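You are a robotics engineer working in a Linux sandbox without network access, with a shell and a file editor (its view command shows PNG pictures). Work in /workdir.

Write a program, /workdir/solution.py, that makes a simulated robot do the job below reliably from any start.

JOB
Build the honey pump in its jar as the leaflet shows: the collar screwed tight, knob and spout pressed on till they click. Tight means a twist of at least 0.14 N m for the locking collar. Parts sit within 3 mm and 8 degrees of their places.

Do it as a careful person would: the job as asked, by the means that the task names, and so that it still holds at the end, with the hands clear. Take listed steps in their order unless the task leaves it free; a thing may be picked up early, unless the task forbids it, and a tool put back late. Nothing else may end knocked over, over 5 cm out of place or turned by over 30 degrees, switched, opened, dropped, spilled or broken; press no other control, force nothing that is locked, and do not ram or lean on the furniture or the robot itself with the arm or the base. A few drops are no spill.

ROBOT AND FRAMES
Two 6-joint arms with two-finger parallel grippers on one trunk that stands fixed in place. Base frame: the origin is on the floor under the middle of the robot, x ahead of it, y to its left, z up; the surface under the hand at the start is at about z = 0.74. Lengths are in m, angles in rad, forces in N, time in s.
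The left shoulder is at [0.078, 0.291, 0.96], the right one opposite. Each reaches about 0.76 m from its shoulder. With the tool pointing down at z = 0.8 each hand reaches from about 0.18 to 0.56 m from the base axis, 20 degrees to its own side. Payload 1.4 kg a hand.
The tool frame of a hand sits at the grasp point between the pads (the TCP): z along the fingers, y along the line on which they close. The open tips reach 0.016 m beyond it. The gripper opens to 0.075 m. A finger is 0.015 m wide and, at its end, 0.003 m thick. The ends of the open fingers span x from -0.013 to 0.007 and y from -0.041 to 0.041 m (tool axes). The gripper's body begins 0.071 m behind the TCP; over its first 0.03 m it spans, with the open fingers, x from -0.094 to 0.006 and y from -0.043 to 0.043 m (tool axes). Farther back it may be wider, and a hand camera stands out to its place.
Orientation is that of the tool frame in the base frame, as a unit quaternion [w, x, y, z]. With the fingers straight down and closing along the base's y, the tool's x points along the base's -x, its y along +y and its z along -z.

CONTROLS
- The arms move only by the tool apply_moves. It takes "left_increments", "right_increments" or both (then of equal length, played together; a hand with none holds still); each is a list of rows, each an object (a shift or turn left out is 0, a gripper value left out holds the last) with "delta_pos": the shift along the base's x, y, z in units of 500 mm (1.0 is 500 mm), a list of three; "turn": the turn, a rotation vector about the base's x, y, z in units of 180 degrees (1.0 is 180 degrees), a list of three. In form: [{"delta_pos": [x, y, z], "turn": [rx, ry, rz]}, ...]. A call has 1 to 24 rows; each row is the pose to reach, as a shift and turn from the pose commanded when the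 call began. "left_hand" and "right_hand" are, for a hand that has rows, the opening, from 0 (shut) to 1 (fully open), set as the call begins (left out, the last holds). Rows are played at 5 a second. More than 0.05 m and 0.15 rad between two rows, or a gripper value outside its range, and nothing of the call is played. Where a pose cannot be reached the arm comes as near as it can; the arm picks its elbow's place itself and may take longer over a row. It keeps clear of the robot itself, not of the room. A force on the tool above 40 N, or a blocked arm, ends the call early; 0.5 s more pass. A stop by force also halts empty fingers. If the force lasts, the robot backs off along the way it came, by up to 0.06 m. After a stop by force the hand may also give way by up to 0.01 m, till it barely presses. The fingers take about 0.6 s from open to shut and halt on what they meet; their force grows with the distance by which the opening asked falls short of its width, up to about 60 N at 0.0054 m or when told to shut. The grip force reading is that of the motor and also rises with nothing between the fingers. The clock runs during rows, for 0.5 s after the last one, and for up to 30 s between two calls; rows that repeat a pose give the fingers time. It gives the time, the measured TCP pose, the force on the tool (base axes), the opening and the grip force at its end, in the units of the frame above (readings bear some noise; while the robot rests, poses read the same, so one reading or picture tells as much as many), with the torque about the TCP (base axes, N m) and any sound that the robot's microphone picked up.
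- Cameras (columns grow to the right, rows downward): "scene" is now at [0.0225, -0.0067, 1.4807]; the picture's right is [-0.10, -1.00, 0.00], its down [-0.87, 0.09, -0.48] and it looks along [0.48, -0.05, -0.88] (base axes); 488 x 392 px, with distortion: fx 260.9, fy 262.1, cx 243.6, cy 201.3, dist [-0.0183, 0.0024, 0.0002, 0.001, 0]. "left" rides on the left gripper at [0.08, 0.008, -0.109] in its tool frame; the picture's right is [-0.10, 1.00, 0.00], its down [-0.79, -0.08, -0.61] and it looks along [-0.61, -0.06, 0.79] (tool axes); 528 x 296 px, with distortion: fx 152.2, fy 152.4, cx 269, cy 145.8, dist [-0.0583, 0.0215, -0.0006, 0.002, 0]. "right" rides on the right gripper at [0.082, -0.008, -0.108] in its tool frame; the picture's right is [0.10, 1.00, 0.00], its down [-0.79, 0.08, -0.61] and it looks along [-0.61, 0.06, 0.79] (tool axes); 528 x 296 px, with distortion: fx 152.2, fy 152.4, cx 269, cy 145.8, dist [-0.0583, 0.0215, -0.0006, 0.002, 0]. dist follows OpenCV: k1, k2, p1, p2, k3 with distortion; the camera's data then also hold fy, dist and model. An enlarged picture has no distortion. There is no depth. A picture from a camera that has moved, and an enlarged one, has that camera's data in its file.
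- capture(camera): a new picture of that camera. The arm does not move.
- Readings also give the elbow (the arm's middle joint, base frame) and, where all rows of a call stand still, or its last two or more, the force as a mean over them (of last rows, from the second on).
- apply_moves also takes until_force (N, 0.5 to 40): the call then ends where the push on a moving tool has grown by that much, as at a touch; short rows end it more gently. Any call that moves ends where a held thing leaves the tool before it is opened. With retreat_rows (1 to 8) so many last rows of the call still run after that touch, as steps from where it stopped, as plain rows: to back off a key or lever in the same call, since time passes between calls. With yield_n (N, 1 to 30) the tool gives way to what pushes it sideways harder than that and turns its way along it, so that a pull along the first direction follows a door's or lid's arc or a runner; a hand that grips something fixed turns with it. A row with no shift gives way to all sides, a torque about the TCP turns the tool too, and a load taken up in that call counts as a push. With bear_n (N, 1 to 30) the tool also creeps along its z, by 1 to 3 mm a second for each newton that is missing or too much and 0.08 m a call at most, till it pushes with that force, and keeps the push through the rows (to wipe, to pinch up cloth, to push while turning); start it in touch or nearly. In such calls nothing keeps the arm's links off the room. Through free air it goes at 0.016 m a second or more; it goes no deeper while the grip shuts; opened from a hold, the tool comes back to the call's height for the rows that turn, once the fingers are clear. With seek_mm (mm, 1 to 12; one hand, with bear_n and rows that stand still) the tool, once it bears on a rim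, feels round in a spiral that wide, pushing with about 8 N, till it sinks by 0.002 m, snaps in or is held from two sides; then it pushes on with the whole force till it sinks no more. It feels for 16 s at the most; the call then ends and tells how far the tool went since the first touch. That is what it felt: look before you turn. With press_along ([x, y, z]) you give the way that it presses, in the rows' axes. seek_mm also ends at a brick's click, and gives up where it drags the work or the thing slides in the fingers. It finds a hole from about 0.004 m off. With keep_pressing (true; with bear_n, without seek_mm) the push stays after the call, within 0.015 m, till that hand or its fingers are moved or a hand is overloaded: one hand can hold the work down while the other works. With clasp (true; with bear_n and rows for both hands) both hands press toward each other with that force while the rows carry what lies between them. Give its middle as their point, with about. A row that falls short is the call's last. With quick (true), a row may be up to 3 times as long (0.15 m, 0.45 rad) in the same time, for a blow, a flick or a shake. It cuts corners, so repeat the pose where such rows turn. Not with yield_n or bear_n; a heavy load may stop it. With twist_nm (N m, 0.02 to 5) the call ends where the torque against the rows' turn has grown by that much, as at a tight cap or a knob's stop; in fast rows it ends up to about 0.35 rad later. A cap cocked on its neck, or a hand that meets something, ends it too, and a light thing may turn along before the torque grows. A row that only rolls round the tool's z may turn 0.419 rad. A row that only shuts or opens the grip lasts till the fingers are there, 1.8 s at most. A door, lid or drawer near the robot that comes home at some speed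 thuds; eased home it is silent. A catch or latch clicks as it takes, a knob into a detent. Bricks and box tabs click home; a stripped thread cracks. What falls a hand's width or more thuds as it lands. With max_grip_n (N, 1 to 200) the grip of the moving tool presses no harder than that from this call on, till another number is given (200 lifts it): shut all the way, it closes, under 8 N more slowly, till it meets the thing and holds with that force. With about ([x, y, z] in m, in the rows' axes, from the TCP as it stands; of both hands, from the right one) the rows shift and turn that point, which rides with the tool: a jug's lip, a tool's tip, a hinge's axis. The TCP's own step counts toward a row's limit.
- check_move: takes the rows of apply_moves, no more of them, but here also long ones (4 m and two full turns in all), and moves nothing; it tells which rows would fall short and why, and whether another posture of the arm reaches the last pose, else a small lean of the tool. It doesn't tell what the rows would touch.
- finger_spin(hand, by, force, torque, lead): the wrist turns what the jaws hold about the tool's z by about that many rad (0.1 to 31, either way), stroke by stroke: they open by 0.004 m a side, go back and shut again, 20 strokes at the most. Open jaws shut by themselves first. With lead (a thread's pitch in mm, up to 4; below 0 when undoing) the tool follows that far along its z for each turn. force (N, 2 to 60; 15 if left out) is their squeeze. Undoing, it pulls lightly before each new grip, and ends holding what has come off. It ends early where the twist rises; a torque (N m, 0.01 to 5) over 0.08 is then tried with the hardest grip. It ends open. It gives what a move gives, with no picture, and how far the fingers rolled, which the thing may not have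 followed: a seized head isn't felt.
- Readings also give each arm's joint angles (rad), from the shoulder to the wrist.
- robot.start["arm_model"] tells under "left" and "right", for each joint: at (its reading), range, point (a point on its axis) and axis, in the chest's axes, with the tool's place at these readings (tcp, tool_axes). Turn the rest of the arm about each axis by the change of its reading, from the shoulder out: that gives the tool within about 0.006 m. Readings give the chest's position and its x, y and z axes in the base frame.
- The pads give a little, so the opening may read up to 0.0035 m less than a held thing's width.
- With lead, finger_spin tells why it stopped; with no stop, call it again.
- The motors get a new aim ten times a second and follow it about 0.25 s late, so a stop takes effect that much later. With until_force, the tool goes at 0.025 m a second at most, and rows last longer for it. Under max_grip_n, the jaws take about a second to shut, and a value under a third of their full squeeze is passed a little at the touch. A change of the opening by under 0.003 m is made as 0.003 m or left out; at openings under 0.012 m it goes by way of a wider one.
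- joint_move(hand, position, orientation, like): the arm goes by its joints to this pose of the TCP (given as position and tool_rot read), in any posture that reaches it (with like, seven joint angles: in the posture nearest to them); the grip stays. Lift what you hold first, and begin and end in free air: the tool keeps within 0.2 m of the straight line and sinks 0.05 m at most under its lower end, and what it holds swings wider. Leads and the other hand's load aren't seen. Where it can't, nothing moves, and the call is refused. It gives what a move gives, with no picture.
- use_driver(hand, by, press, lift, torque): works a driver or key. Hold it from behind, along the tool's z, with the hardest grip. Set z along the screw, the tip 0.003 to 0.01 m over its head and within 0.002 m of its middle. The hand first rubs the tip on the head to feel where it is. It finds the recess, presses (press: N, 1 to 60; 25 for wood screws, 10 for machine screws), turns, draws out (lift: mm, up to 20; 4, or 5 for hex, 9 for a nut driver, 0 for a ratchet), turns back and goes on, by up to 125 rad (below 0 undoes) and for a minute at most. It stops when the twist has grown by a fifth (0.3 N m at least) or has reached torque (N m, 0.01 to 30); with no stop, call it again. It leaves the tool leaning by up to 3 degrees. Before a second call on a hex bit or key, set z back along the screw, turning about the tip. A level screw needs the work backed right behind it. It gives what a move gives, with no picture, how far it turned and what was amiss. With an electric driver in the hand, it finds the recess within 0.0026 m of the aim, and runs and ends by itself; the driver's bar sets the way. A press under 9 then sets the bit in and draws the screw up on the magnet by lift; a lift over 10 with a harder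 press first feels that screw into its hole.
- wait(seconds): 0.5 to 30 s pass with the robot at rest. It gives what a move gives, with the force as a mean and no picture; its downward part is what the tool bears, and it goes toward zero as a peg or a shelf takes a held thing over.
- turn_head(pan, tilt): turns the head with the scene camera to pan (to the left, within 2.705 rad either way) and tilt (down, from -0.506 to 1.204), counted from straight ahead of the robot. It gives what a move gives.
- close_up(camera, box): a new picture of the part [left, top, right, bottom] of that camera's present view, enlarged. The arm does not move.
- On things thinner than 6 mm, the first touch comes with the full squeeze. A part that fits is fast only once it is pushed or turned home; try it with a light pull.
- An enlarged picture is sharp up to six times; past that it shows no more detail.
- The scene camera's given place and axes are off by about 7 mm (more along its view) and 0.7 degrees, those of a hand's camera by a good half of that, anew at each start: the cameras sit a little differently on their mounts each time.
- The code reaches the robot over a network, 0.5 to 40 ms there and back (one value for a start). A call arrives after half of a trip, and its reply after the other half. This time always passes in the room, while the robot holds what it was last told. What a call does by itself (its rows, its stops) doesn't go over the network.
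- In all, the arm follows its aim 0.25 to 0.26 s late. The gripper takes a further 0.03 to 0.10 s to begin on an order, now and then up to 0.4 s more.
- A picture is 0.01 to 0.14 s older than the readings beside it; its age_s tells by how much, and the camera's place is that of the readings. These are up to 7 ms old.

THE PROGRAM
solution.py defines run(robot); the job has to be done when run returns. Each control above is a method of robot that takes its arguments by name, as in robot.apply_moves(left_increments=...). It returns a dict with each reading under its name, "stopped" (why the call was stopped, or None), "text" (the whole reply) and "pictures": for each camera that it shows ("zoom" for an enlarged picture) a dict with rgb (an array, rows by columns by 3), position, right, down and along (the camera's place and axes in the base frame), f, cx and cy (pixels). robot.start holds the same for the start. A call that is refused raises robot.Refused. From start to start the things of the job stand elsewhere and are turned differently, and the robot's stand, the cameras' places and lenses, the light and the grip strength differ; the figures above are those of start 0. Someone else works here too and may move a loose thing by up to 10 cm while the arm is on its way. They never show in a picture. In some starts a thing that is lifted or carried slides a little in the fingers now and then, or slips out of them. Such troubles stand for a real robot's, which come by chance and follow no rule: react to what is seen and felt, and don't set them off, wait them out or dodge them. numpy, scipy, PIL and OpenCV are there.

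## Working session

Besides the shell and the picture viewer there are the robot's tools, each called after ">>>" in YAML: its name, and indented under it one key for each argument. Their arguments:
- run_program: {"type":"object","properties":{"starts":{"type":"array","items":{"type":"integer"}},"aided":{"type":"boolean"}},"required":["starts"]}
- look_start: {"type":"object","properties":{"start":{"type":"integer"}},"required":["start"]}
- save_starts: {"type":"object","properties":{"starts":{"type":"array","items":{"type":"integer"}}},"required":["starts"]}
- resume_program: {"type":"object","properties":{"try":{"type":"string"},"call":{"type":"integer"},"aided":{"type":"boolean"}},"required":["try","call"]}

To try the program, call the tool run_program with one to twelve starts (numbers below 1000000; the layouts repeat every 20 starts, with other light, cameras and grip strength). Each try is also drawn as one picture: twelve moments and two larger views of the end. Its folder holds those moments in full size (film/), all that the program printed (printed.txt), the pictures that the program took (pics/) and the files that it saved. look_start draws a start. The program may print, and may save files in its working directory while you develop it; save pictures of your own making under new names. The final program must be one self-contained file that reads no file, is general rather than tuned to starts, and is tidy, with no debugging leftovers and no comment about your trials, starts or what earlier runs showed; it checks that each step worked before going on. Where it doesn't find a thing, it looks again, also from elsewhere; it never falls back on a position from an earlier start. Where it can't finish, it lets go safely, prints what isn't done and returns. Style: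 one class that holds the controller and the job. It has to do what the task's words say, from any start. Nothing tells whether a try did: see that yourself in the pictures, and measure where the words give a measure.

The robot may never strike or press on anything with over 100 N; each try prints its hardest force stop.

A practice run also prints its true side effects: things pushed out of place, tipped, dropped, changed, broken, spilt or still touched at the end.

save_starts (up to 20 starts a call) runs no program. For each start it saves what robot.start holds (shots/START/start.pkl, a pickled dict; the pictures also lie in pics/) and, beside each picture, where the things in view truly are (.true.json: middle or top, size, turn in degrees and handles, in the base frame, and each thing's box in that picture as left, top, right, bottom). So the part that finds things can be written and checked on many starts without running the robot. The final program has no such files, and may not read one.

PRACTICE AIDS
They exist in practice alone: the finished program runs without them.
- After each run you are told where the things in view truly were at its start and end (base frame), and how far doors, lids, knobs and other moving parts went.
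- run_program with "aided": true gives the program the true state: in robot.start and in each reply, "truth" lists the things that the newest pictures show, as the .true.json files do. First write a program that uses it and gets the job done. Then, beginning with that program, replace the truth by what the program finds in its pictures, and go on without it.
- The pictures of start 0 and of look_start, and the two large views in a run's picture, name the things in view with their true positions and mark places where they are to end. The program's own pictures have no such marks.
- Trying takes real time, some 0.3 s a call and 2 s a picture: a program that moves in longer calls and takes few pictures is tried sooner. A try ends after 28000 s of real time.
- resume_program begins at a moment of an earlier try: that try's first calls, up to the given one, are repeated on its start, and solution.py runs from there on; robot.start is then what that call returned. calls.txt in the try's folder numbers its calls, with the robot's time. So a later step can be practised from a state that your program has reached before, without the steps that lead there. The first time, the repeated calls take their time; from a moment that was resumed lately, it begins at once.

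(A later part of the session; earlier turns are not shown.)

```bash
cd /workdir; cat src/k_handle.py; sed -n 1,140p src/l_job.py
```

```text
    # ---- handling

    def pick(self, part, plan):
        """Takes hold of a part; gives the arm that has it."""
        if not np.isfinite(plan.cost):
            part.chain, part.views, part.guesses = (), [], []
            raise RuntimeError(f"no hand can get at the {part.name}")
        arm, grip = plan.arm, plan.grip @ plan.skew
        planned = placed(part.chain) @ grip
        part.tried.append(planned[:3, 2])
        self.set_fingers(arm, plan.width + plan.spare)
        way = planned[:3, 2] if plan.along else -Z
        self.travel(arm, pose(-APPROACH * way) @ planned)
        if not self.confirm(arm, part) or length(twist(planned, placed(part.chain) @ grip) * REACH) > 8 * MM:
            raise RuntimeError(f"the {part.name} was not where it had been")
        tool = placed(part.chain) @ grip
        # On the board's edge, the finger on the low side has to touch first, or the part is pushed off.
        sides = ground(carry(tool, np.outer((plan.width / 2, -plan.width / 2), Y) + 8 * MM * Z))
        self.close_in(arm, tool @ pose(2.5 * MM * np.sign(sides[0] - sides[1]) * Y), way)
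        self.grasp(arm, plan.width, part.force, plan.spare - SPARE)
        slip = twist(tool, arm.tool.pose) * (1, 0, 1, 0, 1, 0)
        held = node(inverse(twisted(plan.grip, slip)), 2 * MM, 3 * DEG)
        arm.part, part.width = part, min(arm.width, plan.width)
        part.chain, part.views, part.guesses = (arm.tool, held), [], []
        return arm

    def drag(self, part, plan):
        """Draws a part to a better place with the shut fingertips on top of it; tells whether there was a way.

        The tips first rub a small circle, so that they drop into the part's hole if it has one.
        """
        way = self.plan_drag(part, plan)
        if way:
            arm, tool, shift = way
            self.set_fingers(arm, 0)
            self.travel(arm, pose(HOVER * Z) @ tool)
            self.look(arm, tool[:3, 3], 80 * MM)
            self.line_up(arm, pose(4 * MM * Z) @ tool, -Z, 1.5 * MM, 15 * MM * Z)
            self.glide(arm, pose(-2 * MM * Z) @ tool, 0.1)
            arm.push = 2.0
            rub = np.vstack([hoop(4, -2, count=8), -2 * Z]) * MM
            self.drive(arm, [motor_angles(arm, pose(spot) @ tool) for spot in rub], 0.1)
            self.glide(arm, pose(shift - 2 * MM * Z) @ tool, 0.15)
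            arm.push = 0.0
            self.glide(arm, pose(shift + HOVER * Z) @ tool)
            part.guesses = list(pose(np.outer((0, 1), shift)) @ placed(part.chain))
            part.chain, part.views, part.tried = (), [], []
        return bool(way)

    def close_in(self, arm, tool, way):
        """Brings the open fingers along a way to a grip."""
        for back, within in (0.6 * APPROACH, 2.5 * MM), (0, 1.2 * MM):
            self.glide(arm, pose(-back * way) @ tool)
            self.line_up(arm, pose(-back * way) @ tool, way, within)

    def grasp(self, arm, width, force, extra=0.0):
        """Shuts the fingers gently, and then firmly if they have met something of this width, or some extra."""
        self.set_fingers(arm, 0, 8)
        if arm.width > width + 3.5 * MM:
            self.set_fingers(arm, 0, min(force, 18))
        if not -3.5 * MM < arm.width - width < 3.5 * MM + extra:
            self.back_off(arm, width + SPARE + extra)
            raise RuntimeError("the fingers missed the part")
        self.set_fingers(arm, 0, force)

    def lift(self, arm):
        """Raises the held part straight up, clear of what it stood on."""
        held, middle = self.held_pose(arm), arm.part.shape.middle
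        depth = (carry(self.gate_pose(arm.part.seat.gates[0]), middle) - carry(held, middle))[2]
        self.glide(arm, pose((max(depth + HOVER, 0) if on_pump(held) else LIFT) * Z) @ true_links(arm, arm.wanted)[6])

    def back_off(self, arm, opening):
        """Opens the fingers and draws the hand back along them."""
        self.set_fingers(arm, opening)
        self.glide(arm, arm.tool.pose @ pose(-APPROACH * Z))

    def let_go(self, arm):
        self.part_with(arm)
        self.back_off(arm, arm.width + RELEASE + 1 * MM)

    def measure(self, arm, around, radius, helpers=(), hosts=()):
        """Places the held part in the hand, and what it is to go on, by all cameras that can see them."""
        part, held = arm.part, arm.part.chain[1]
        hands, hosts = [arm, *helpers], [host for host in hosts if host.chain]
        for host in hosts:
            frame, link = placed(host.chain), node(self.rest_pose(host), *host.seat.play)
            link.pose, host.chain = pose((host.seat.height - frame[2, 3]) * Z) @ frame, (link,)
        views = [view for hand in hands for view in self.look(hand, around, radius)]
        views.append(self.snap(self.scene, around, radius))
        zooms = views[1::2] + views[-1:]
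        pivots = [0] if "ball" in part.name else steps(-24, 24, 2)
        slips = twist_grid(steps(-12, 12, 1.5), [0], steps(-12, 12, 1.5), [0], pivots, [0])
        pad = pose(8 * MM * Z)
        slips, doubt = pad @ twisted(np.eye(4), slips) @ inverse(pad), length(slips / np.repeat([8 * MM, 16 * DEG], 3))
        motions = arm.tool.pose @ slips @ inverse(arm.tool.pose)
        scores = sum(try_motions(view, motions, max(1.0, 0.7 * MM * view.size[1] / 2 / radius), [part.name])
                     for view in zooms)
        held.pose = held.prior = slips[(scores - 0.04 * doubt).argmax()] @ held.pose
        nodes = [held, self.scene.chain[0], *[hand.tool for hand in helpers], *[host.chain[0] for host in hosts]]
        names = [part.name, *LANDMARKS, *[host.name for host in hosts]]
        fit(views, nodes, np.array([1.5, 1, 0.6, 0.3, 0]) * MM, names)

    def attend(self, arm, point, descent):
        """Sends the free hand to watch a point from across the line of sight of this arm, which is to descend."""
        helper, own = self.other(arm), unit(point - placed(arm.chain)[:3, 3])
        lowered = [thing(item.name, item.shape, node(pose(-descent * Z)), *item.chain, margin=5 * MM)
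                   for item in arm.things]

        def worth(sights):
            return np.abs(np.cross(sights[:, :3, 2], own)[:, 2]) + 0.3 * sights[:, 2, 2]
        return [helper] * any(self.go_to_watch(helper, point + rise * Z, (0.24, 0.28, 0.33, 0.4), worth, lowered)
                              for rise in (0, 50 * MM))

    def tool_over(self, arm, gate, turn, height):
        """The tool's pose with the held part so high over a gate."""
        return pose(height * Z) @ self.gate_pose(gate) @ turn @ inverse(arm.part.chain[1].pose)

    def offset(self, arm, gate, turn):
        """How far the held part is from entering a gate."""
        mouth = carry(placed(gate.host.chain), gate.point)
        return carry(arm.tool.pose @ inverse(self.tool_over(arm, gate, turn, 0)), mouth) - mouth

    def sight(self, arm, gate, helpers):
        """Measures the held part and the gate that it is at."""
        mouth, form = carry(placed(gate.host.chain), gate.point), arm.part.shape
        middle = (mouth + carry(self.held_pose(arm), form.middle)) / 2
        self.measure(arm, middle, 0.8 * form.reach + 25 * MM, helpers, [gate.host])

    def align(self, arm, gate, turn, helpers):
        """Brings the held part to just over a gate."""
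        for allowed in np.array([1.2, 1.2, 1.6, 2])[:gate.looks] * gate.within:
            self.sight(arm, gate, helpers)
            miss, tool = self.offset(arm, gate, turn), self.tool_over(arm, gate, turn, 5 * MM)
            if length(miss[:2]) < allowed and miss[2] < 9 * MM:
                return
            if miss[2] > 12 * MM:
                self.glide(arm, tool)
            point = carry(inverse(self.tool_over(arm, gate, turn, 0)), carry(placed(gate.host.chain), gate.point))
            self.line_up(arm, tool, -Z, gate.within, point)

    def lower(self, arm, gate, turn, depth, helpers, play):
        """Lowers the held part so deep into a gate; tells whether it got there, within some play to the side.

        A part that is held up feels round for its way in, and is measured anew, as it may have turned in the fingers.
        """
        def entered():
            miss = self.offset(arm, gate, turn)
            return miss[2] + depth < max(5.5 * MM, 0.4 * depth) and length(miss[:2]) < play + gate.within
        self.glide(arm, self.tool_over(arm, gate, turn, -depth), 0.06 if depth <= ENTRY else 0.15)
        if not entered():
            self.send(arm, [arm.aim] * 2, bear_n=5, seek_mm=4, press_along=[0, 0, -1])
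            self.sight(arm, gate, helpers)
        return entered()

    def put(self, arm, turn, depth):
        """Lowers the held part through the gates of its seat, watched by the other hand."""
        gates = arm.part.seat.gates
        self.travel(arm, self.tool_over(arm, gates[0], turn, HOVER))
        descent = self.held_pose(arm)[2, 3] - self.gate_pose(gates[-1])[2, 3] + depth
        helpers = self.attend(arm, carry(placed(gates[-1].host.chain), gates[-1].point).clip((-1, -1, 0.1)), descent)
        for gate in gates:
            retreat = self.offset(arm, gate, turn)[2] if gate is not gates[0] else 0
            for failures, play in enumerate(np.array([3, 4, 6, 9]) * MM):
                self.align(arm, gate, turn, helpers)
                if self.lower(arm, gate, turn, min(depth, ENTRY), helpers, play) and (
                        gate is not gates[-1] or depth <= ENTRY
                        or self.lower(arm, gate, turn, depth, helpers, play) or failures > 1):
                    break
                self.glide(arm, self.tool_over(arm, gate, turn, max(retreat, 12 * MM)))
            else:
                raise RuntimeError(f"the {arm.part.name} did not go in")
        return helpers

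    def shove(self, arm, tool, force):
        """A short push straight down with the tool at a pose; it eases off within the same call."""
        self.glide(arm, tool)
        light, arm.push = arm.push, force
        rows = row_aims(arm.aim, arm.wanted + yielding(arm, arm.wanted), 0.8)
        arm.push = light
        return self.send(arm, rows + rows[-1:] * 2 + rows[::-1] + [arm.aim])

    def press(self, arm):
        """Pushes the held part home, harder by steps and then rocking it, till it clicks."""
        part, gate = arm.part, arm.part.seat.gates[-1]
        offs = length(twist(self.gate_pose(gate) @ part.symmetries, self.held_pose(arm))[:, 3:])
        turn, rocks = part.symmetries[offs.argmin()], [spin(axis, 2.5 * DEG) for axis in (Y, -Y, X, -X)]
        arm.push = 3.0
        for force, rock in [(force, np.eye(4)) for force in range(13, 32, 3)] + [(31, rock) for rock in rocks]:
            if self.clicked or not self.shove(arm, self.tool_over(arm, gate, rock @ turn, -part.seat.depths[0]), force):
                break
        arm.push = 0.0
        self.glide(arm, self.tool_over(arm, gate, turn, part.seat.height - self.gate_pose(gate)[2, 3]))

    # ---- the job

    def set_seats(self):
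        """For each part: the gates that it passes, how deep it may be let go, and the height at which it rests."""
        kit, jar = self.kit, Record(name="jar", chain=())

        def gate(host, point, height, within, looks=4):
            return Record(host=host, point=np.multiply(point, MM), height=height * MM, within=within * MM, looks=looks)

        def seat(height, depths, *gates, clicks=False, shades=None, plainness=0.37, play=((0.8, 0.8, 1), 2.5)):
            return Record(height=height * MM, depths=np.multiply(depths, MM), gates=gates, clicks=clicks, shades=shades,
                          plainness=plainness, play=(np.multiply(play[0], MM), np.multiply(play[1], DEG)))
        barrel, outlet, rod = (kit.body, (*BARREL, 112)), (kit.body, (*OUTLET, 103.7)), (kit.plunger, (0, 0, 85))
        kit.body.seat = seat(4.3, [13], gate(jar, (0, 0, JAR_TOP), 0, 6, 1), gate(jar, (0, 0, 15), 0, 0.6, 1),
                             plainness=0.45, play=((0.6, 0.6, 0.05), (0.05, 0.05, 1)))
        kit.first_ball.seat = seat(20, [-4, -8], gate(*barrel, -8, 2.5, 1), shades=(3, 13.8))
        kit.second_ball.seat = seat(20, [-4, -8], gate(*outlet, -8, 2, 1), shades=(3, 10.7))
        kit.spring.seat = seat(28, [30, 22, 15], gate(*barrel, 0, 0.6), shades=(10.2, 13.8))
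        kit.plunger.seat = seat(83, [35, 25], gate(*barrel, 0, 0.4), play=((0.8, 0.8, 1), 1.2))
        kit.lid.seat = seat(90.3, [26, 20, 14], gate(kit.body, (0, 7, 165), 0, 3, 1),
                            gate(kit.body, (0, 0, 112), 0, 0.6), plainness=0.57)
        kit.collar.seat = seat(100.2, [14, 10], gate(*rod, 23, 1), gate(*barrel, 0, 0.6))
        kit.ring.seat = seat(120.4, [25, 18, 12], gate(*rod, 0, 0.8))
        kit.knob.seat = seat(158, [11], gate(*rod, 0, 0.6), clicks=True)
        kit.spout.seat = seat(108.4, [17], gate(*outlet, -16, 0.8), clicks=True, plainness=0.3)

    def holding(self, arm):
        """The grip as it now is."""
        return Record(tools=inverse(arm.part.chain[1].pose)[None], widths=np.array([arm.width]))

    def holder(self, part):
        return next((arm for arm in self.arms if arm.part is part), None)

    def set_down(self, arm, spots, costs=0.0, limit=np.inf):
        """Sets the held part down at the best of some spots, if that costs less than a limit."""
        part = arm.part
        frames = spots[:, None] @ part.releases
        holds = self.hold_costs(arm, frames, self.holding(arm), self.standing(part))[..., 0]
        costs = (holds + release_costs(part)).T + costs
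        if costs.min(initial=np.inf) >= limit:
            return False
        release, spot = np.unravel_index(costs.argmin(), costs.shape)
        tool = frames[spot, release] @ inverse(part.chain[1].pose)
        self.travel(arm, pose(LIFT * Z) @ tool)
        self.glide(arm, pose(8 * MM * Z) @ tool)
        self.glide(arm, pose(-1 * MM * Z) @ tool, 0.06)
        if arm.tool.pose[2, 3] > tool[2, 3] + 8 * MM:
            raise RuntimeError(f"the {part.name} did not come down on the board")
        self.let_go(arm)
        part.chain = node(placed(part.chain) @ inverse(part.releases[release]), 3 * MM, 5 * DEG),
        return True

    def bring(self, part):
        """Gets a part into a hand that can put it on its seat; gives the arm, the part's turn and its depth."""
        for _ in range(7):
            if not self.holder(part):
                self.locate(part)
                plan = self.plan_pick(part)
                if (plan.risk > 7 or plan.cost > 26) and self.drag(part, plan):
                    continue
                self.lift(self.pick(part, plan))
                part.tried.pop()
            arm = self.holder(part)
            self.measure(arm, carry(self.held_pose(arm), part.shape.middle), part.shape.reach + 25 * MM)
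            costs = self.seat_costs(arm, part, self.holding(arm))[..., 0]
            if costs.min() > 20 and self.set_down(arm, *self.detours(part, self.direct_costs(part))[:2], costs.min()):
                continue
            if not np.isfinite(costs.min()):
                break
            depth, turn = np.unravel_index(costs.argmin(), costs.shape)
            return arm, part.symmetries[turn], part.seat.depths[depth]
        raise RuntimeError(f"no grip was found with which the {part.name} goes in")

    def peer(self, part):
        """Looks down a tube for a part: the metal that it shades is as bright as the tube's rim while it is bare."""
        gate, rest = part.seat.gates[0], self.rest_pose(part)
        mouth, (inner, outer) = carry(placed(gate.host.chain), gate.point), part.seat.shades
        for arm in self.view_closely(mouth, (0.17, 0.2, 0.24), lambda sights: -40 * sights[:, 2, 2],
                                     squints=steps(-40, 40, 20) * DEG):
            view = self.look(arm, mouth, 30 * MM)[1]
            shaded = carry(rest, hoop(inner, 0) * MM)
            shaded = shaded[~hidden(placed(view.chain)[:3, 3], shaded, view.things, start=50 * MM)]
            if len(shaded):
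                return colours(view, shaded).mean() < 0.32 * colours(view, mouth + hoop(outer, 0) * MM).mean()
        return False

    def seated(self, part, hands=()):
        """Whether the cameras show a part on its seat.

        One that clicks may stand a little proud before that, and afterwards the click vouches for its place.
        """
        rest = self.rest_pose(part)
        if part.seat.shades:
            part.chain = ()
            return self.peer(part)
        hands = hands or self.view_closely(carry(rest, part.shape.middle).clip((-1, -1, 0.1)), (0.2, 0.25, 0.3),
                                           lambda sights: -np.abs(sights[:, 2, 2] + 0.6))
        if not self.watch(part, rest, hands):
            return False
        clicks = part.seat.clicks
        limits = (7, 7, 5, 10, 10, 6) if clicks and self.clicked else (3, 3, 3 + 2 * clicks, 6, 6, 5)
        off = twist(rest, placed(part.chain)) / limits / np.repeat([MM, DEG], 3)
        return np.abs(off[:5 if part.round else 6]).max() < 1

    def leave(self, arm, helpers=()):
        """Leaves the held part on its seat, pressed if it clicks, and sees that it is there."""
        part = arm.part
        if part.seat.clicks:
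            self.press(arm)
        self.let_go(arm)
        if not self.seated(part, [arm, *helpers]):
            raise RuntimeError(f"the {part.name} is not home")

    def install(self, part):
        """Puts a part on its seat; if it doesn't click by the grip that brought it, it is gripped anew."""
        near = on_pump(placed(part.chain)) if part.chain else part.over_pump
        if self.holder(part) or not near or not self.seated(part):
            arm, turn, depth = self.bring(part)
            self.clicked = False
            self.follow_kit()
            self.leave(arm, self.put(arm, turn, depth))
        if part.seat.clicks and not self.clicked:
            self.leave(self.pick(part, self.plan_pick(part)))
            if not self.clicked:
                raise RuntimeError(f"the {part.name} has not clicked")
        part.done, self.clicked = True, False

    def turn_collar(self, arm, stroke, force, legs, pace, **options):
        """One stroke in some legs, and the way back with open fingers.

        Gives the twist that was read last, infinite if the robot stopped; a leg that reads tight is the last.
        """
        self.grasp(arm, COLLAR_WIDTH, force)
        arm.push = 4.0
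        for leg in legs:
            free = self.drive(arm, leg, pace, **options)
            felt = self.reply[arm.name + "_ft_torque"][2] if free else np.inf
            if felt > TIGHT:
                break
```

```bash
cd /workdir; sed -n 58,92p runs/071_start302/log.txt | cut -c1-200; echo; echo ==316; sed -n 163,185p runs/071_start316/log.txt | cut -c1-200; echo ==308; sed -n 88,112p runs/071_start308/log.txt | cut -c1-200; echo ==309;  sed -n 108,128p runs/071_start309/log.txt | cut -c1-200; sed -n 255,290p runs/071_start309/log.txt | cut -c1-200; echo ==305; sed -n 16,36p runs/071_start305/log.txt | cut -c1-200
```

```text
[199] confirm spring left 0.26 agree 0.51 3.4/-0 [-0.1 -0.   0.1 -0.1  0.3  0.7]
[208]   line_up 7 [ 0.4 -0.8  1.9] -> [0.3 0.6 1.2]
[210]   grasp 22.0 -> [21.9 21.6] 15N
[215] measure spring slip [ 1.1 -0.2 -3.1  1.2  6.6  1.6] at [162.7 190.9  23.4] [-56.7   3.5] agree [0.65 0.57]
   scene agreement 0.84
[219] put spring left tilt 46 head -92 22.0 cost 4.0
[228] measure spring slip [-0.1  0.7 -0.9 -1.5 -6.7  0.2] at [ -6.3  23.5 131.1] [ 0.9 -6.6] agree [0.5  0.51 0.51] host [0.1 0.2 4.3] [-0.  -0.   0.4]
[232]   line_up 3 [-1.8 -4.6 -2. ] -> [ 0.2 -0.2 -1.4]
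[238] measure spring slip [-0.2 -0.8 -0.5 -1.5 -1.2  1.4] at [  1.3  21.8 120.3] [ 0.1 -1.3] agree [0.51 0.55 0.57] host [ 0.2 -0.1  4.3] [-0.  -0.   0.5]
[243]   line_up 5 [ 1.3  1.8 -1. ] -> [ 0.2 -0.1  0.8]
[249] measure spring slip [ 0.3  0.4  0.3 -1.   0.3  0.9] at [ -0.7  18.8 122.3] [-0.   0.3] agree [0.52 0.5  0.55] host [0.1 0.1 4.3] [-0.  -0.   0.8]
[253]   line_up 4 [-0.5 -1.4  1. ] -> [-0.4  0.2 -0.2]
[258] measure spring slip [-0.3 -0.7 -0.3 -0.8 -0.5  0.6] at [ -0.1  20.9 121.4] [ 0.1 -0.6] agree [0.51 0.51 0.54] host [0.1 0.1 4.3] [-0.1  0.   0.6]
[259] !! ['left hand out of reach, approached as far as the arm can: row 3 (row 3: joint 6 at its end (1 is at the shoulder); short by 0.003 m and 0.017 rad)'] [array([-0.19,  0.95,  1.12,  0.73, -0.9
[260]   glide 0.0 [-1.   0.4 11.5] F [-1.5, 0.0, -0.8] [-0.02, 0.0, -0.03]
[261] !! ['left hand out of reach, approached as far as the arm can: row 2 (row 2: joint 6 at its end (1 is at the shoulder); short by 0.0 m and 0.0 rad)', 'the left tool went since the first touch: [
[268] measure spring slip [ 0.8  0.7  0.8  0.1  4.2 -0.4] at [-0.7 13.8 89.5] [-2.4  5.6] agree [0.54 0.53 0.55] host [-0.5 -1.3  4.3] [-0.  -0.   0.9]
[268]   LOWER spring False 9.0 [  0.1  -4.9 -26.9]
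[275] measure spring slip [-0.3 -0.2 -0.4 -0.5 -4.2  0.8] at [ -0.4  24.1 131.5] [ 0.5 -4.3] agree [0.49 0.55 0.52] host [-0.5  0.2  4.3] [-0.  -0.   1.4]
[276] !! ['left hand out of reach, approached as far as the arm can: row 4 (row 4: joint 6 at its end (1 is at the shoulder); short by 0.003 m and 0.035 rad)'] [array([-0.2 ,  0.92,  1.11,  0.78, -0.8
[277]   glide 0.0 [-0.7  0.5  2.3] F [-0.2, 0.2, -0.1] [-0.01, -0.01, 0.05]
[278] !! ['left hand out of reach, approached as far as the arm can: row 1 (row 1: joint 6 at its end (1 is at the shoulder); short by 0.004 m and 0.017 rad)'] [array([-0.19,  0.92,  1.12,  0.76, -0.8
[280] !! ['left hand out of reach, approached as far as the arm can: row 2 (row 2: joint 6 at its end (1 is at the shoulder); short by 0.005 m and 0.035 rad)'] [array([-0.19,  0.92,  1.12,  0.76, -0.8
[282] !! ['left hand out of reach, approached as far as the arm can: row 2 (row 2: joint 6 at its end (1 is at the shoulder); short by 0.004 m and 0.017 rad)'] [array([-0.19,  0.92,  1.12,  0.77, -0.8
[284] !! ['left hand out of reach, approached as far as the arm can: row 3 (row 3: joint 6 at its end (1 is at the shoulder); short by 0.007 m and 0.052 rad)'] [array([-0.19,  0.92,  1.12,  0.76, -0.8
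[286] !! ['left hand out of reach, approached as far as the arm can: row 2 (row 2: joint 6 at its end (1 is at the shoulder); short by 0.005 m and 0.035 rad)'] [array([-0.19,  0.92,  1.12,  0.77, -0.8
[288] !! ['left hand out of reach, approached as far as the arm can: row 2 (row 2: joint 6 at its end (1 is at the shoulder); short by 0.004 m and 0.035 rad)'] [array([-0.19,  0.92,  1.12,  0.77, -0.8
[290]   line_up 13 [-1.   3.4  1.9] -> [-3.5  3.2  5.1]
[295] measure spring slip [-0.1 -0.3  0.  -1.1  0.1  0.4] at [ -4.8  23.1 126.3] [ 0.7 -2.2] agree [0.51 0.55 0.5 ] host [-0.7  0.2  4.3] [-0.  -0.   1.5]
[295] TROUBLE install_spring RuntimeError("the left arm can't reach that far") drive < line_up < align < put < install
[302] set_down True [ 22.8 188.2   2.2] [-0.01  0.    1.  ] ()
   scene agreement 0.84
[312] confirm spring left 0.31 agree 0.53 121.1/-90 [   0.9   -0.9   52.8 -179.4   12.2    1.2]
[312] plan spring left [1.46 0.51] w 22.0 tilt 52 head 7  at [ 23.  187.5  55. ] [-0. -0. -1.] 1s
[317] confirm spring left 0.29 agree 0.53 120.4/-90 [ 0.7 -0.1  0.  -0.   0.  -3.1]

==316
[629] watch collar 0.64 [ 0.7 19.8 95.2] [-0.02  0.01  1.  ] [0.59 0.69]
[629] DONE tighten_collar t=877
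== state tighten_collar at call 629
   scene agreement 0.83
[637] confirm ring right 0.37 agree 0.34 1.7/-0 [ -0.   -0.   -0.   -1.3  -1.  161.6]
[637] plan ring right [4.74 1.54] w 23.6 tilt 23 head -59  at [-122.8 -291.8   -2.2] [-0.44  0.9   0.  ] 0s
[642] confirm ring right 0.47 agree 0.46 1.4/-0 [-0.2 -0.2  0.4  0.5 -0.5 -0.1]
[644]   line_up 1 [ 0.9  2.6 -0.4] -> [ 2.  -0.8  0.5]
[649]   line_up 4 [-1.5  2.4  9.2] -> [-1.1  2.6 10.3]
[649] TROUBLE install_ring RuntimeError('the right hand has met something') line_up < close_in < pick < bring < install
   scene agreement 0.84
[660] confirm ring right 0.73 agree 0.69 1.4/-0 [ 0.   0.  -0.2  0.3 -0.5 33. ]
[660] plan ring right [9.5 4.4] w 23.6 tilt 26 head -35  at [-122.7 -291.4   -2.2] [-0.42  0.91 -0.  ] 20s
[665] confirm ring right 0.53 agree 0.53 1.4/-0 [ 0.   0.   0.  -0.1  0.6  0.1]
[669]   grasp 23.6 -> [22.6 22. ] 23N
[674] measure ring slip [-0.6  0.2  2.   0.4  2.   1. ] at [-121.2 -290.    41.3] [-24.3  51.8] agree [0.77 0.42]
   scene agreement 0.84
[678] put ring right tilt 66 head -45 25.0 cost 2.3
[688] measure ring slip [ 1.4 -0.1  1.4 -0.8  0.2 -1.9] at [  3.   17.3 194.1] [0.5 1.6] agree [0.71 0.75 0.78] host [-0.2 20.1 84.1] [ 0.01 -0.    1.  ]
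[690]   line_up 1 [-0.8 -0.9 -1. ] -> [-0.2 -0.1 -0.6]
[696] measure ring slip [-0.3  0.   0.4  0.3  0.5  0.5] at [  0.4  19.6 173.7] [-1.  -0.2] agree [0.75 0.72 0.77] host [-0.2 19.8 83. ] [0.   0.01 1.  ]
[698]   line_up 2 [ 0.5 -0.9  0.7] -> [-0.1 -0.  -0.5]
[703] measure ring slip [-0.3  0.   0.4 -0.1  0.4 -0.3] at [  0.1  20.1 172.3] [0.1 0.6] agree [0.7  0.68 0.8 ] host [-0.4 20.3 84.9] [ 0.01 -0.01  1.  ]
==308
[336] watch plunger 0.62 [-1.2 20.3 84.3] [-0.01  0.    1.  ] [0.67 0.66 0.53]
[336] DONE install_plunger t=426
== state plunger at call 336
   scene agreement 0.79
[345] confirm lid right 0.26 agree 0.74 1.1/0 [-0.1 -0.1 -0.   0.   0.  -0.4]
[345] plan lid right [3.53 0.8 ] w 48.8 tilt 23 head -47  at [  74.1 -215.1    0. ] [ -0.   -0.  -46.7] 0s
[350]   look right LOCK 0.18 tilt 23 head -46 moved [0. 0. 0. 0. 0. 0.] sd 1.2 0.26 kit 0.13 0.12 n 21 [-0.11  0.89  1.17  0.82 -0.25  0.74]
[350] confirm lid right 0.17 agree 0.56 1.0/0 [-0.1  0.2  0.  -0.  -0.   0.1]
[354]   line_up 3 [-2.7  4.  -2.9] -> [-0.1 -0.1  1.1]
[359]   line_up 4 [ 8.4  0.6 11.4] -> [ 7.6 -1.1  9.2]
[359] TROUBLE install_lid RuntimeError('the right hand has met something') line_up < close_in < pick < bring < install
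   scene agreement 0.81
[370] confirm lid right -0.13 agree 0.09  GONE
[395] survey 9 lid 0.93 22.8/0 | coll 0.53 1.2/-0 | ring 1.13 True | knob 0.89 0.8/0 | spou 0.21 1.5/-1
[399] confirm lid right 0.24 agree 0.69 22.8/0 [ 0.  -0.1  0.   0.  -0.   0. ]
[399] plan lid right [4.52 0.7 ] w 48.8 tilt 45 head -46  at [  95.6 -221.2    0. ] [ -0.   -0.  -45.8] 0s
[404]   look right LOCK 0.25 tilt 45 head -45 moved [-0.1  0.1 -0.1  0.   0.  -0. ] sd 1.1 0.24 kit 0.10 0.09 n 28 [ 0.01  0.72  1.65  0.21 -0.53  0.7 ]
[404] confirm lid right 0.23 agree 0.51 22.8/0 [-0.3  0.5 -0.   0.   0.  -0.3]
[406]   line_up 1 [1.5 4.  0.6] -> [ 0.3 -0.1  0.5]
[409]   grasp 48.8 -> [49.9 49.5] 50N
[413]   look right LOCK 0.15 tilt 45 head -46 moved [ 0.   0.1 -0.  -0.  -0.  -0. ] sd 1.2 0.25 kit 0.11 0.11 n 18 [-0.05  0.77  1.51  0.29 -0.51  0.67]
[414] measure lid slip [ 0.  -1.3 -1.2 -0.2 -0.9  1.1] at [  92.7 -222.5   44.1] [-1.1 -0.1] agree [0.65 0.61]
   scene agreement 0.80
[418] put lid right tilt 44 head -0 14.0 cost 3.1
[426] measure lid slip [ 0.5  2.3 -0.5  2.2  0.6  0.2] at [ -1.6   5.8 193.5] [0.1 1.7] agree [0.7  0.79 0.87] host [-0.3  0.3  4.3] [ 0.  -0.   0.9]
==309
[398]   grasp 48.8 -> [49.9 49.1] 47N
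[403] measure lid slip [ 0.1  0.3 -0.6  0.3  0.   0.2] at [  14.4 -180.8   42.3] [ 0.6 -0.1] agree [0.79 0.85]
   scene agreement 0.80
[407] put lid right tilt 23 head 1 26.0 cost 2.2
[416] measure lid slip [-0.  -0.1 -0.3  0.  -0.   0. ] at [  1.5   8.3 198.2] [-0.7 -0.2] agree [0.72 0.77 0.82] host [0.3 0.6 4.3] [ 0.   0.  -0.5]
[418]   line_up 1 [-1.9  0.1 -4.9] -> [-0.8  0.8 -0.9]
[425] measure lid slip [ 0.1  0.1  0.3  0.1 -0.1 -0. ] at [ -0.2   7.9 160.2] [0.3 0.2] agree [0.73 0.81 0.76] host [0.6 0.3 4.3] [ 0.  -0.  -0.7]
[427]   line_up 1 [0.1 1.  0.5] -> [-0.1  0.1  0.4]
[433] measure lid slip [-0.  -0.3 -0.2 -0.1 -0.1 -0. ] at [  0.6  -1.2 121.3] [0.1 0.2] agree [0.71 0.76 0.75] host [-0.   0.1  4.3] [ 0.  -0.  -1.7]
[437]   line_up 4 [ 0.6 -1.3  0.1] -> [0.1 0.1 0.3]
[442] measure lid slip [-0.   0.2  0.   0.2  0.   0. ] at [  0.1   0.2 121.7] [-0.   0.1] agree [0.71 0.76 0.75] host [-0.1  0.   4.3] [-0.  -0.  -2.4]
[445] !! ['the right tool went since the first touch: [-0.0089, 0.0006, -0.0187]', 'stopped in row 2 (right hand): it sank and bears again, or is held from two sides; the commanded pose is now the mea
[452] measure lid slip [-0.2  0.   0.2 -0.1  2.5 -0.1] at [ 3.7  0.3 92.6] [2.3 0.2] agree [0.77 0.72 0.73] host [3.6 0.1 4.4] [-0.   0.1 -0.2]
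[452]   LOWER lid True 26.0 [ -0.    0.1 -23.8]
[452]   in, offset [ -0.    0.1 -23.8] helpers 1
[460] watch lid 0.82 [ 0.1  0.2 90.8] [-0.1 -0.1 -0.1] [0.81 0.81 0.84]
[460] TROUBLE install_lid RuntimeError('the lid is not home') leave < install
   scene agreement 0.84
[474] watch lid 0.82 [-0.1  0.5 91. ] [ 0.  -0.1  0.1] [0.81 0.83]
[479] watch lid 0.85 [-0.1  0.4 90.8] [ 0.1 -0.   0. ] [0.84 0.85]
[479] plan lid left [4.41 1.72] w 9.5 tilt 82 head -90  at [-0.1  0.4 90.8] [ 0.1 -0.   0. ] 0s
[964] measure spout slip [ 0.9  0.6  0.9  0.1 -2.1 -0.8] at [-154.4   16.5   61.7] [ -1.7 -54.8] agree [0.61 0.62]
   scene agreement 0.83
[968] put spout right tilt 55 head 90 17.0 cost 6.2
[977] measure spout slip [ 0.9 -1.   0.  -1.2 -1.9  0.2] at [ -1.  -24.3 147.7] [0.6 2. ] agree [0.6  0.63 0.74] host [-0.3 -0.1  4.3] [ 0.  -0.  -0.5]
[984] measure spout slip [-0.9 -0.1  0.1  0.   1.9  0.2] at [ -1.  -25.7 126. ] [ 0.1 -1.4] agree [0.59 0.67 0.65] host [-0.1 -0.3  4.3] [ 0.  -0.  -0.6]
[988]   line_up 4 [-0.6  1.  -2.9] -> [ 0.  -0.6 -0.6]
[993] measure spout slip [ 0.9  0.2 -0.1  0.2 -2.1 -0.2] at [ -0.1 -26.6 129.3] [0.1 1.9] agree [0.57 0.64 0.68] host [-0.1 -0.2  4.3] [ 0.  -0.  -0.9]
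[995] !! ['the right tool went since the first touch: [0.0009, 0.0005, -0.0011]'] 
[1002] measure spout slip [ 0.1 -0.5 -0.5  0.2 -4.5  1.7] at [  0.8 -25.3 110. ] [-0.1 -0.7] agree [0.41 0.58 0.72] host [1.5 0.3 4.3] [-0.   0.   0.9]
[1002]   LOWER spout True 9.0 [ -1.    0.7 -13.9]
[1003]   in, offset [ -0.7  -1.2 -14.6] helpers 1
[1004]   glide 3.0 [-0.4 -1.   2.7] F [-2.4, 0.0, 4.9] [-0.08, 0.02, -0.02]
[1005]   shove 13 True [-0.6 -0.9  2.4] [0.1 0.5 0.2] F [-2.4, -0.6, 4.5]
[1006]   glide 3.0 [-0.5 -0.7  2.5] F [-0.7, -0.3, 3.3] [-0.07, 0.03, 0.0]
[1007]   shove 16 True [-0.8 -0.4  2.6] [0.6 0.5 0. ] F [-0.9, -1.2, 3.3]
[1008]   glide 3.0 [-0.8 -0.8  2.4] F [-1.2, 0.1, 3.9] [-0.03, 0.02, 0.04]
[1009] !! ['heard: snap'] 
[1009]   shove 19 True [-0.7 -1.2  1.6] [ 0.9  0.7 -0.3] F [-0.5, -0.2, 2.2]
[1011] TROUBLE install_spout RuntimeError("the right arm can't reach that far") drive < glide < back_off < let_go < leave < install
   scene agreement 0.84
[1023] watch spout 0.72 [  0.2 -25.3 109.3] [ 1.  -0.4  1. ] [0.72 0.72]
[1023] DONE install_spout t=1407
== state spout at call 1023
==305
[55]   line_up 4 [-0.8 -0.8  1.4] -> [-0.9 -0.4  0.4]
[57]   grasp 24.5 -> [24.8 24.6] 56N
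[62] measure body slip [-0.4 -0.4  0.  -0.1  0.1  0.6] at [ 42.8 157.9  36.3] [ 2.3 -0. ] agree [0.68 0.72]
   scene agreement 0.80
[66] put body left tilt 60 head 30 13.0 cost 2.3
[72] measure body slip [-0.1  0.1 -0.2 -0.3 -0.5 -0.8] at [ -2.5  -3.9 111.7] [0.6 1. ] agree [0.61 0.89]
[78] measure body slip [-0.  -0.2  0.6 -0.5  0.2 -0. ] at [ 0.8 -4.9 79.1] [0.5 0.7] agree [0.61 0.87]
[87]   line_up 8 [-0.1 -4.   0.2] -> [ 1.4 -0.5  1.6]
[89] !! ['the left tool went since the first touch: [0.0001, -0.0016, -0.0077]', 'stopped in row 2 (left hand): it sank and bears again, or is held from two sides; the commanded pose is now the measur
[94] measure body slip [ 1.   0.5 -1.9  1.   0.4 -0.5] at [ 2.3 -0.3  3.6] [-1.4  0.1] agree [0.7 0. ]
[94]   LOWER body True 9.0 [  2.3  -0.3 -11.4]
[95]   in, offset [  0.3  -3.2 -10.8] helpers 0
[101] watch body 0.13 nowhere [0.12 0.17]
[101] TROUBLE install_body RuntimeError('the body is not home') leave < install
   scene agreement 0.81
[111] watch body 0.70 [-0.7  0.2  4.3] [ 0.  -0.   0.7] [0.7 0.7]
[111] DONE install_body t=146
== state body at call 111
   scene agreement 0.81
[119] confirm first ball left 0.52 agree 0.91  [ 0.   0.1 -0.2  0.   0.   0. ]
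[119] plan first ball left [2.43 0.98] w 16.0 tilt 45 head -30  at [-125.4  115.3   13.7] [0. 0. 1.] 0s
```

```bash
cd /workdir; cat src/j_plan.py; grep -n "def leeway" -A8 src/e_arm.py; grep -n "JOINT_LOW\b" src/e_arm.py | head -3
```

```text
    # ---- planning

    def hold_costs(self, arm, frames, grips, things, lift=LIFT, spare=SPARE, approach=APPROACH):
        """What it costs an arm to be at a part in each of these poses by each grip; infinite where it can't."""
        if frames.ndim > 2 and len(frames) > 1 and frames.size * len(grips.tools) > 16 * 100000:
            return np.concatenate([self.hold_costs(arm, half, grips, things, lift, spare, approach)
                                   for half in np.array_split(frames, 2)])
        tools = frames[..., None, :, :] @ grips.tools
        costs = np.where(tools[..., 2, 2] < 0.2, 0.0, np.inf)
        openings = np.broadcast_to(grips.widths + spare, costs.shape)

        def reach(tools, _):
            return 25 * (leeway(motor_angles(arm, tools)) - 0.04)

        def room(tools, openings):
            gap = hand_room(tools, openings, things) / MM
            return np.maximum(gap - 0.5, (gap + 2.5) / 25)

        def shut_room(tools, openings):
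            return 3 * finger_room(tools, openings - spare - 1 * MM, things) / MM + 5

        def elbow_room(tools, _):
            return limb_room(true_links(arm, motor_angles(arm, tools)), things) / MM - 3

        def comfort(tools, _):
            postures = motor_angles(arm, tools) + 0.25 * arm.side * np.eye(6)[0]
            return 1 / (0.01 + postures ** 2 @ (0.5, 0.1, 0, 0, 0.15, 0.1))
        ends = [*dict.fromkeys([(0, 0), (lift, 0), (0, approach)])]
        tests = [*itertools.product((reach, room), [*ends, (lift / 2, 0)]), *itertools.product([elbow_room], ends),
                 (shut_room, (0, 0)), (comfort, (0, 0))]
        for test, (up, back) in tests:
            live = np.isfinite(costs)
            if live.any():
                margin = test(pose(up * Z) @ tools[live] @ pose(-back * Z), openings[live])
                costs[live] += np.where(margin > 0, 1 / (np.abs(margin) + 0.1), np.inf)
        return costs

    def gate_pose(self, gate):
        """The pose of a part as it begins to pass a gate."""
        upright = placed(self.kit.body.chain)[:3, :3] if self.kit.body.done else np.eye(3)
        heading = rot(rotvec(upright) * Z)
        return pose(carry(placed(gate.host.chain), gate.point) - gate.height * Z, heading)

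    def rest_pose(self, part):
        """Where a part comes to rest on its seat."""
        frame = self.gate_pose(part.seat.gates[-1])
        frame[2, 3] = part.seat.height
        return frame

    def seat_costs(self, arm, part, grips):
        """What it costs to put a part on its seat: for each depth to let go at, each turn of it and each grip."""
        gates, depths = part.seat.gates, part.seat.depths
        frames = pose(-np.outer(depths, Z))[:, None] @ self.gate_pose(gates[-1]) @ part.symmetries
        lift = self.gate_pose(gates[0])[2, 3] + HOVER - frames[0, 0, 2, 3]
        costs = self.hold_costs(arm, frames, grips, self.standing(part), lift, RELEASE)
        if part.seat.clicks:
            costs[..., length(carry(grips.tools, 8 * MM * Z)[:, :2]) > 14 * MM] = np.inf
        live = np.isfinite(costs)
        if live.any():
            postures = motor_angles(arm, (frames[:, :, None] @ grips.tools)[live])
            frames = links(postures)
            lever = length((frames[:, 6] - frames[:, 3])[:, :2, 3])
            costs[live] += 0.2 / leeway(postures) + 3 * np.tanh((lever / 0.15) ** 2) * part.seat.clicks
        return costs + 0.5 * np.arange(len(depths))[:, None, None]

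    def free_spots(self, part, ups):
        """Poses in which a part can be set down on the board with one of these sides up, at the roomiest places."""
        flat = lay_flat(part, pose(rotation=swing(ups, Z)) @ pose(-part.shape.middle))
        flat[:, 2, 3] -= headroom(part.shape, pose(0.5 * Z) @ flat)[0] - 0.5
        turns = [spin(Z, steps(0, 0 if part.round and frame[2, 2] > 0.9 else 340, 20) * DEG) @ frame for frame in flat]
        others = [item for item in self.standing(part) if item.name not in ("board", "table", "room", "trunk")]
        room = cv2.distanceTransform(1 - footprint(others, 90), cv2.DIST_L2, 5) * CELL
        places = grid(steps(-90, 90, 1), steps(-90, 90, 1), [0]) * CELL
        appeal = self.chance.normal(0, 1 * MM, len(places)) - 0.03 * length(places - (-0.1, 0, 0))
        offsets, footing = part.beads[:, :3] - part.shape.middle, (26 if part is self.kit.lid else 44) * MM
        core = part.shape.middle + unit(offsets) * np.minimum(length(offsets), footing)[:, None]
        spots = []
        for turn in np.vstack(turns):
            gaps = cv2.erode(room, footprint([thing("", part.shape, node(turn))], 25)).ravel()
            on_board = ground(places + carry(turn, core).min(0)) + ground(places + carry(turn, core).max(0)) == 0
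            worth = np.where(on_board & (gaps > 9 * MM), np.minimum(gaps, 35 * MM) + appeal, -np.inf)
            for _ in range(8):
                if np.isfinite(worth.max()):
                    spots.append(pose(places[worth.argmax()]) @ turn)
                    worth[length(places - places[worth.argmax()]) < 50 * MM] = -np.inf
        return np.reshape(spots, (-1, 4, 4))

    def detours(self, part, direct):
        """Spots to set a part down at and take it anew; the cost of finishing from each, and by each grip."""
        spots, things = self.free_spots(part, part.rests), self.standing(part)
        frames = spots[:, None] @ part.releases
        holds = np.array([self.hold_costs(arm, frames, part.grips, things) for arm in self.arms])
        puts, picks = (holds + release_costs(part)[:, None]).min(2), holds[:, :, :len(part.symmetries)].min(2)
        by_grip, rolling = direct, spots[:, 2, 2] < 0.9
        for _ in range(4):
            by_spot = (picks + by_grip[:, None]).min((0, 2)) + DETOUR * (1 + rolling * part.round)
            by_grip = np.minimum(direct, (puts + by_spot[:, None]).min(1, initial=np.inf) + part.grips.costs)
        return spots, by_spot, by_grip

    def direct_costs(self, part):
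        return np.array([self.seat_costs(arm, part, part.grips).min((0, 1)) for arm in self.arms]) + part.grips.costs

    def plan_strokes(self):
        """The arm, and its grip, that can turn the collar farthest at a stroke; and the collar's turns along it."""
        tools = tool_pose(17 * MM * Z, 0, steps(-40, 50, 5) * DEG) @ pose(np.array([2, 0, -6]) * MM)
        ways = Record(tools=tools, widths=np.full(len(tools), COLLAR_WIDTH))
        turns = spin(Z, steps(360, -360, -5) * DEG)
        frames = pose(np.r_[self.rest_pose(self.kit.collar)[:2, 3], COLLAR_HOME]) @ turns
        costs = np.array([self.hold_costs(arm, frames, ways, self.standing(), 0, RELEASE) for arm in self.arms])
        for count in range(25, 4, -2):
            sums = np.lib.stride_tricks.sliding_window_view(costs, count, axis=1).sum(-1)
            if np.isfinite(sums.min()):
                side, first, k = np.unravel_index(sums.argmin(), sums.shape)
                return self.arms[side], turns[first:first + count] @ tools[k]
        raise RuntimeError("no hand can turn the collar")

    def plan_pick(self, part):
        """The best way to take a loose part.

        In a tight place the hand may come from straight above, and askew: the part then turns to the fingers.
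        """
        frames, things = placed(part.chain) @ part.symmetries, self.standing(part)
        ways, picks = [], []
        for turn, along in [(SKEWS[0], True)] + [(turn, False) for turn in SKEWS]:
            way = Record(skew=pose(8 * MM * Z, rot(turn)) @ pose(-8 * MM * Z), spare=SPARE + 20 * MM * length(turn),
                         along=along)
            askew = Record(tools=part.grips.tools @ way.skew, widths=part.grips.widths)
            costs = np.array([self.hold_costs(arm, frames, askew, things, LIFT, way.spare, APPROACH * along)
                              for arm in self.arms])
            tools, live = frames[:, None] @ askew.tools, np.isfinite(costs).any(0)
            if not along:
                live[live] = fitting(thing("", part.shape, *part.chain), tools[live],
                                     np.broadcast_to(askew.widths + way.spare, live.shape)[live], -Z)
            costs += np.where(live, 0.5 * (not along) + 12 * length(turn), np.inf)
            costs += sum(3 * (angle_between(tools[..., :3, 2], tried) < 20 * DEG) for tried in part.tried)
            ways.append(way)
            picks.append(costs)
            if np.min(picks) < 3:
                break
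        onward = self.direct_costs(part)
        if (picks + onward[:, None]).min() > 1.5 * DETOUR:
            onward = self.detours(part, onward)[2]
        costs = picks + np.square(picks) / 10 + onward[:, None]
        best = way, side, turn, k = np.unravel_index(costs.argmin(), costs.shape)
        return Record(arm=self.arms[side], grip=part.symmetries[turn] @ part.grips.tools[k], width=part.grips.widths[k],
                      cost=costs[best], risk=np.array(picks)[best], onward=onward, **vars(ways[way]))

    def plan_drag(self, part, plan):
        """The arm, the pose of its shut fingertips on a part, and a shift that betters a plan to take it; or None.

        The steeper the fingers stand, the better they catch.
        """
        frame, things = placed(part.chain), self.standing(part)
        steady = part.name in SQUAT and abs(frame[2, 2]) > 0.95
        if not steady and np.isfinite(plan.cost):
            return None
        corners = carry(frame, part.shape.corners)
        heights = corners @ (frame[:3, 2] * frame[2, 2] if steady else Z)
        top = corners[heights > heights.max() - 0.5 * MM].mean(0)
        shifts = np.multiply.outer((0.04, 0.08, 0.12), hoop(1, 0, count=24)[1:]).reshape(-1, 3)
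        ways = pose(np.multiply.outer(steps(0.125, 1, 0.125), shifts)) @ frame
        shifts = shifts[(clearance(pose(3 * MM * Z) @ ways, part.beads, things).min(0) > -1 * MM)
                        & (np.abs(headroom(part.shape, ways[-1]).min(0)) < 3 * MM)]
        ends = pose(shifts)[:, None] @ frame @ part.symmetries
        picks = np.array([self.hold_costs(arm, ends, part.grips, things).min(1) for arm in self.arms])
        picks, best = (picks + plan.onward[:, None]).min((0, 2)), (plan.cost, None)
        for arm in self.arms:
            leans = grid(steps(-180, 175, 5), steps(0, 70, 5), steps(-180, 170, 10)) * DEG
            for _ in range(3):
                tips = tool_pose(top, *leans.T) @ pose(np.array([-1, 0, -16]) * MM)
                tips[:, 2, 3] += np.abs(tips[:, 2, :2]) @ (4 * MM, 4 * MM)
                costs = self.hold_costs(arm, np.eye(4), Record(tools=tips, widths=0.0), things, HOVER, 0, 0)
                costs += 2 / np.maximum(-tips[:, 2, 2] - tips[:, 2, 0].clip(-0.3), 0.01)
                few = np.argsort(costs)[:150]
                leans = np.repeat(leans[few], 30, 0) + self.chance.normal(0, 2 * DEG, (4500, 3))
            ways = pose(np.multiply.outer((0.3, 0.6, 1), shifts))
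            costs = (self.hold_costs(arm, ways, Record(tools=tips[few], widths=0.0), things, HOVER, 0, 0).mean(0)
                     + costs[few] + picks[:, None])
            if costs.min(initial=np.inf) < best[0]:
                shift, k = np.unravel_index(costs.argmin(), costs.shape)
                best = costs.min(), (arm, tips[few[k]], shifts[shift])
        return best[1]
59:def leeway(angles):
60-    """How far the nearest joint is from the end of its range."""
61-    return np.minimum(angles - JOINT_LOW, JOINT_HIGH - angles).min(-1)
62-
63-
64-def levers(frames, point):
65-    """How a point moves with each joint."""
66-    axes = np.einsum("kij,kj->ki", frames[:6, :3, :3], JOINT_AXES)
67-    return np.cross(axes, point - frames[:6, :3, 3])
10:JOINT_LOW = np.array([-2.0, -1.5, 0.45, -1.51, -1.51, -2.04])
61:    return np.minimum(angles - JOINT_LOW, JOINT_HIGH - angles).min(-1)
```

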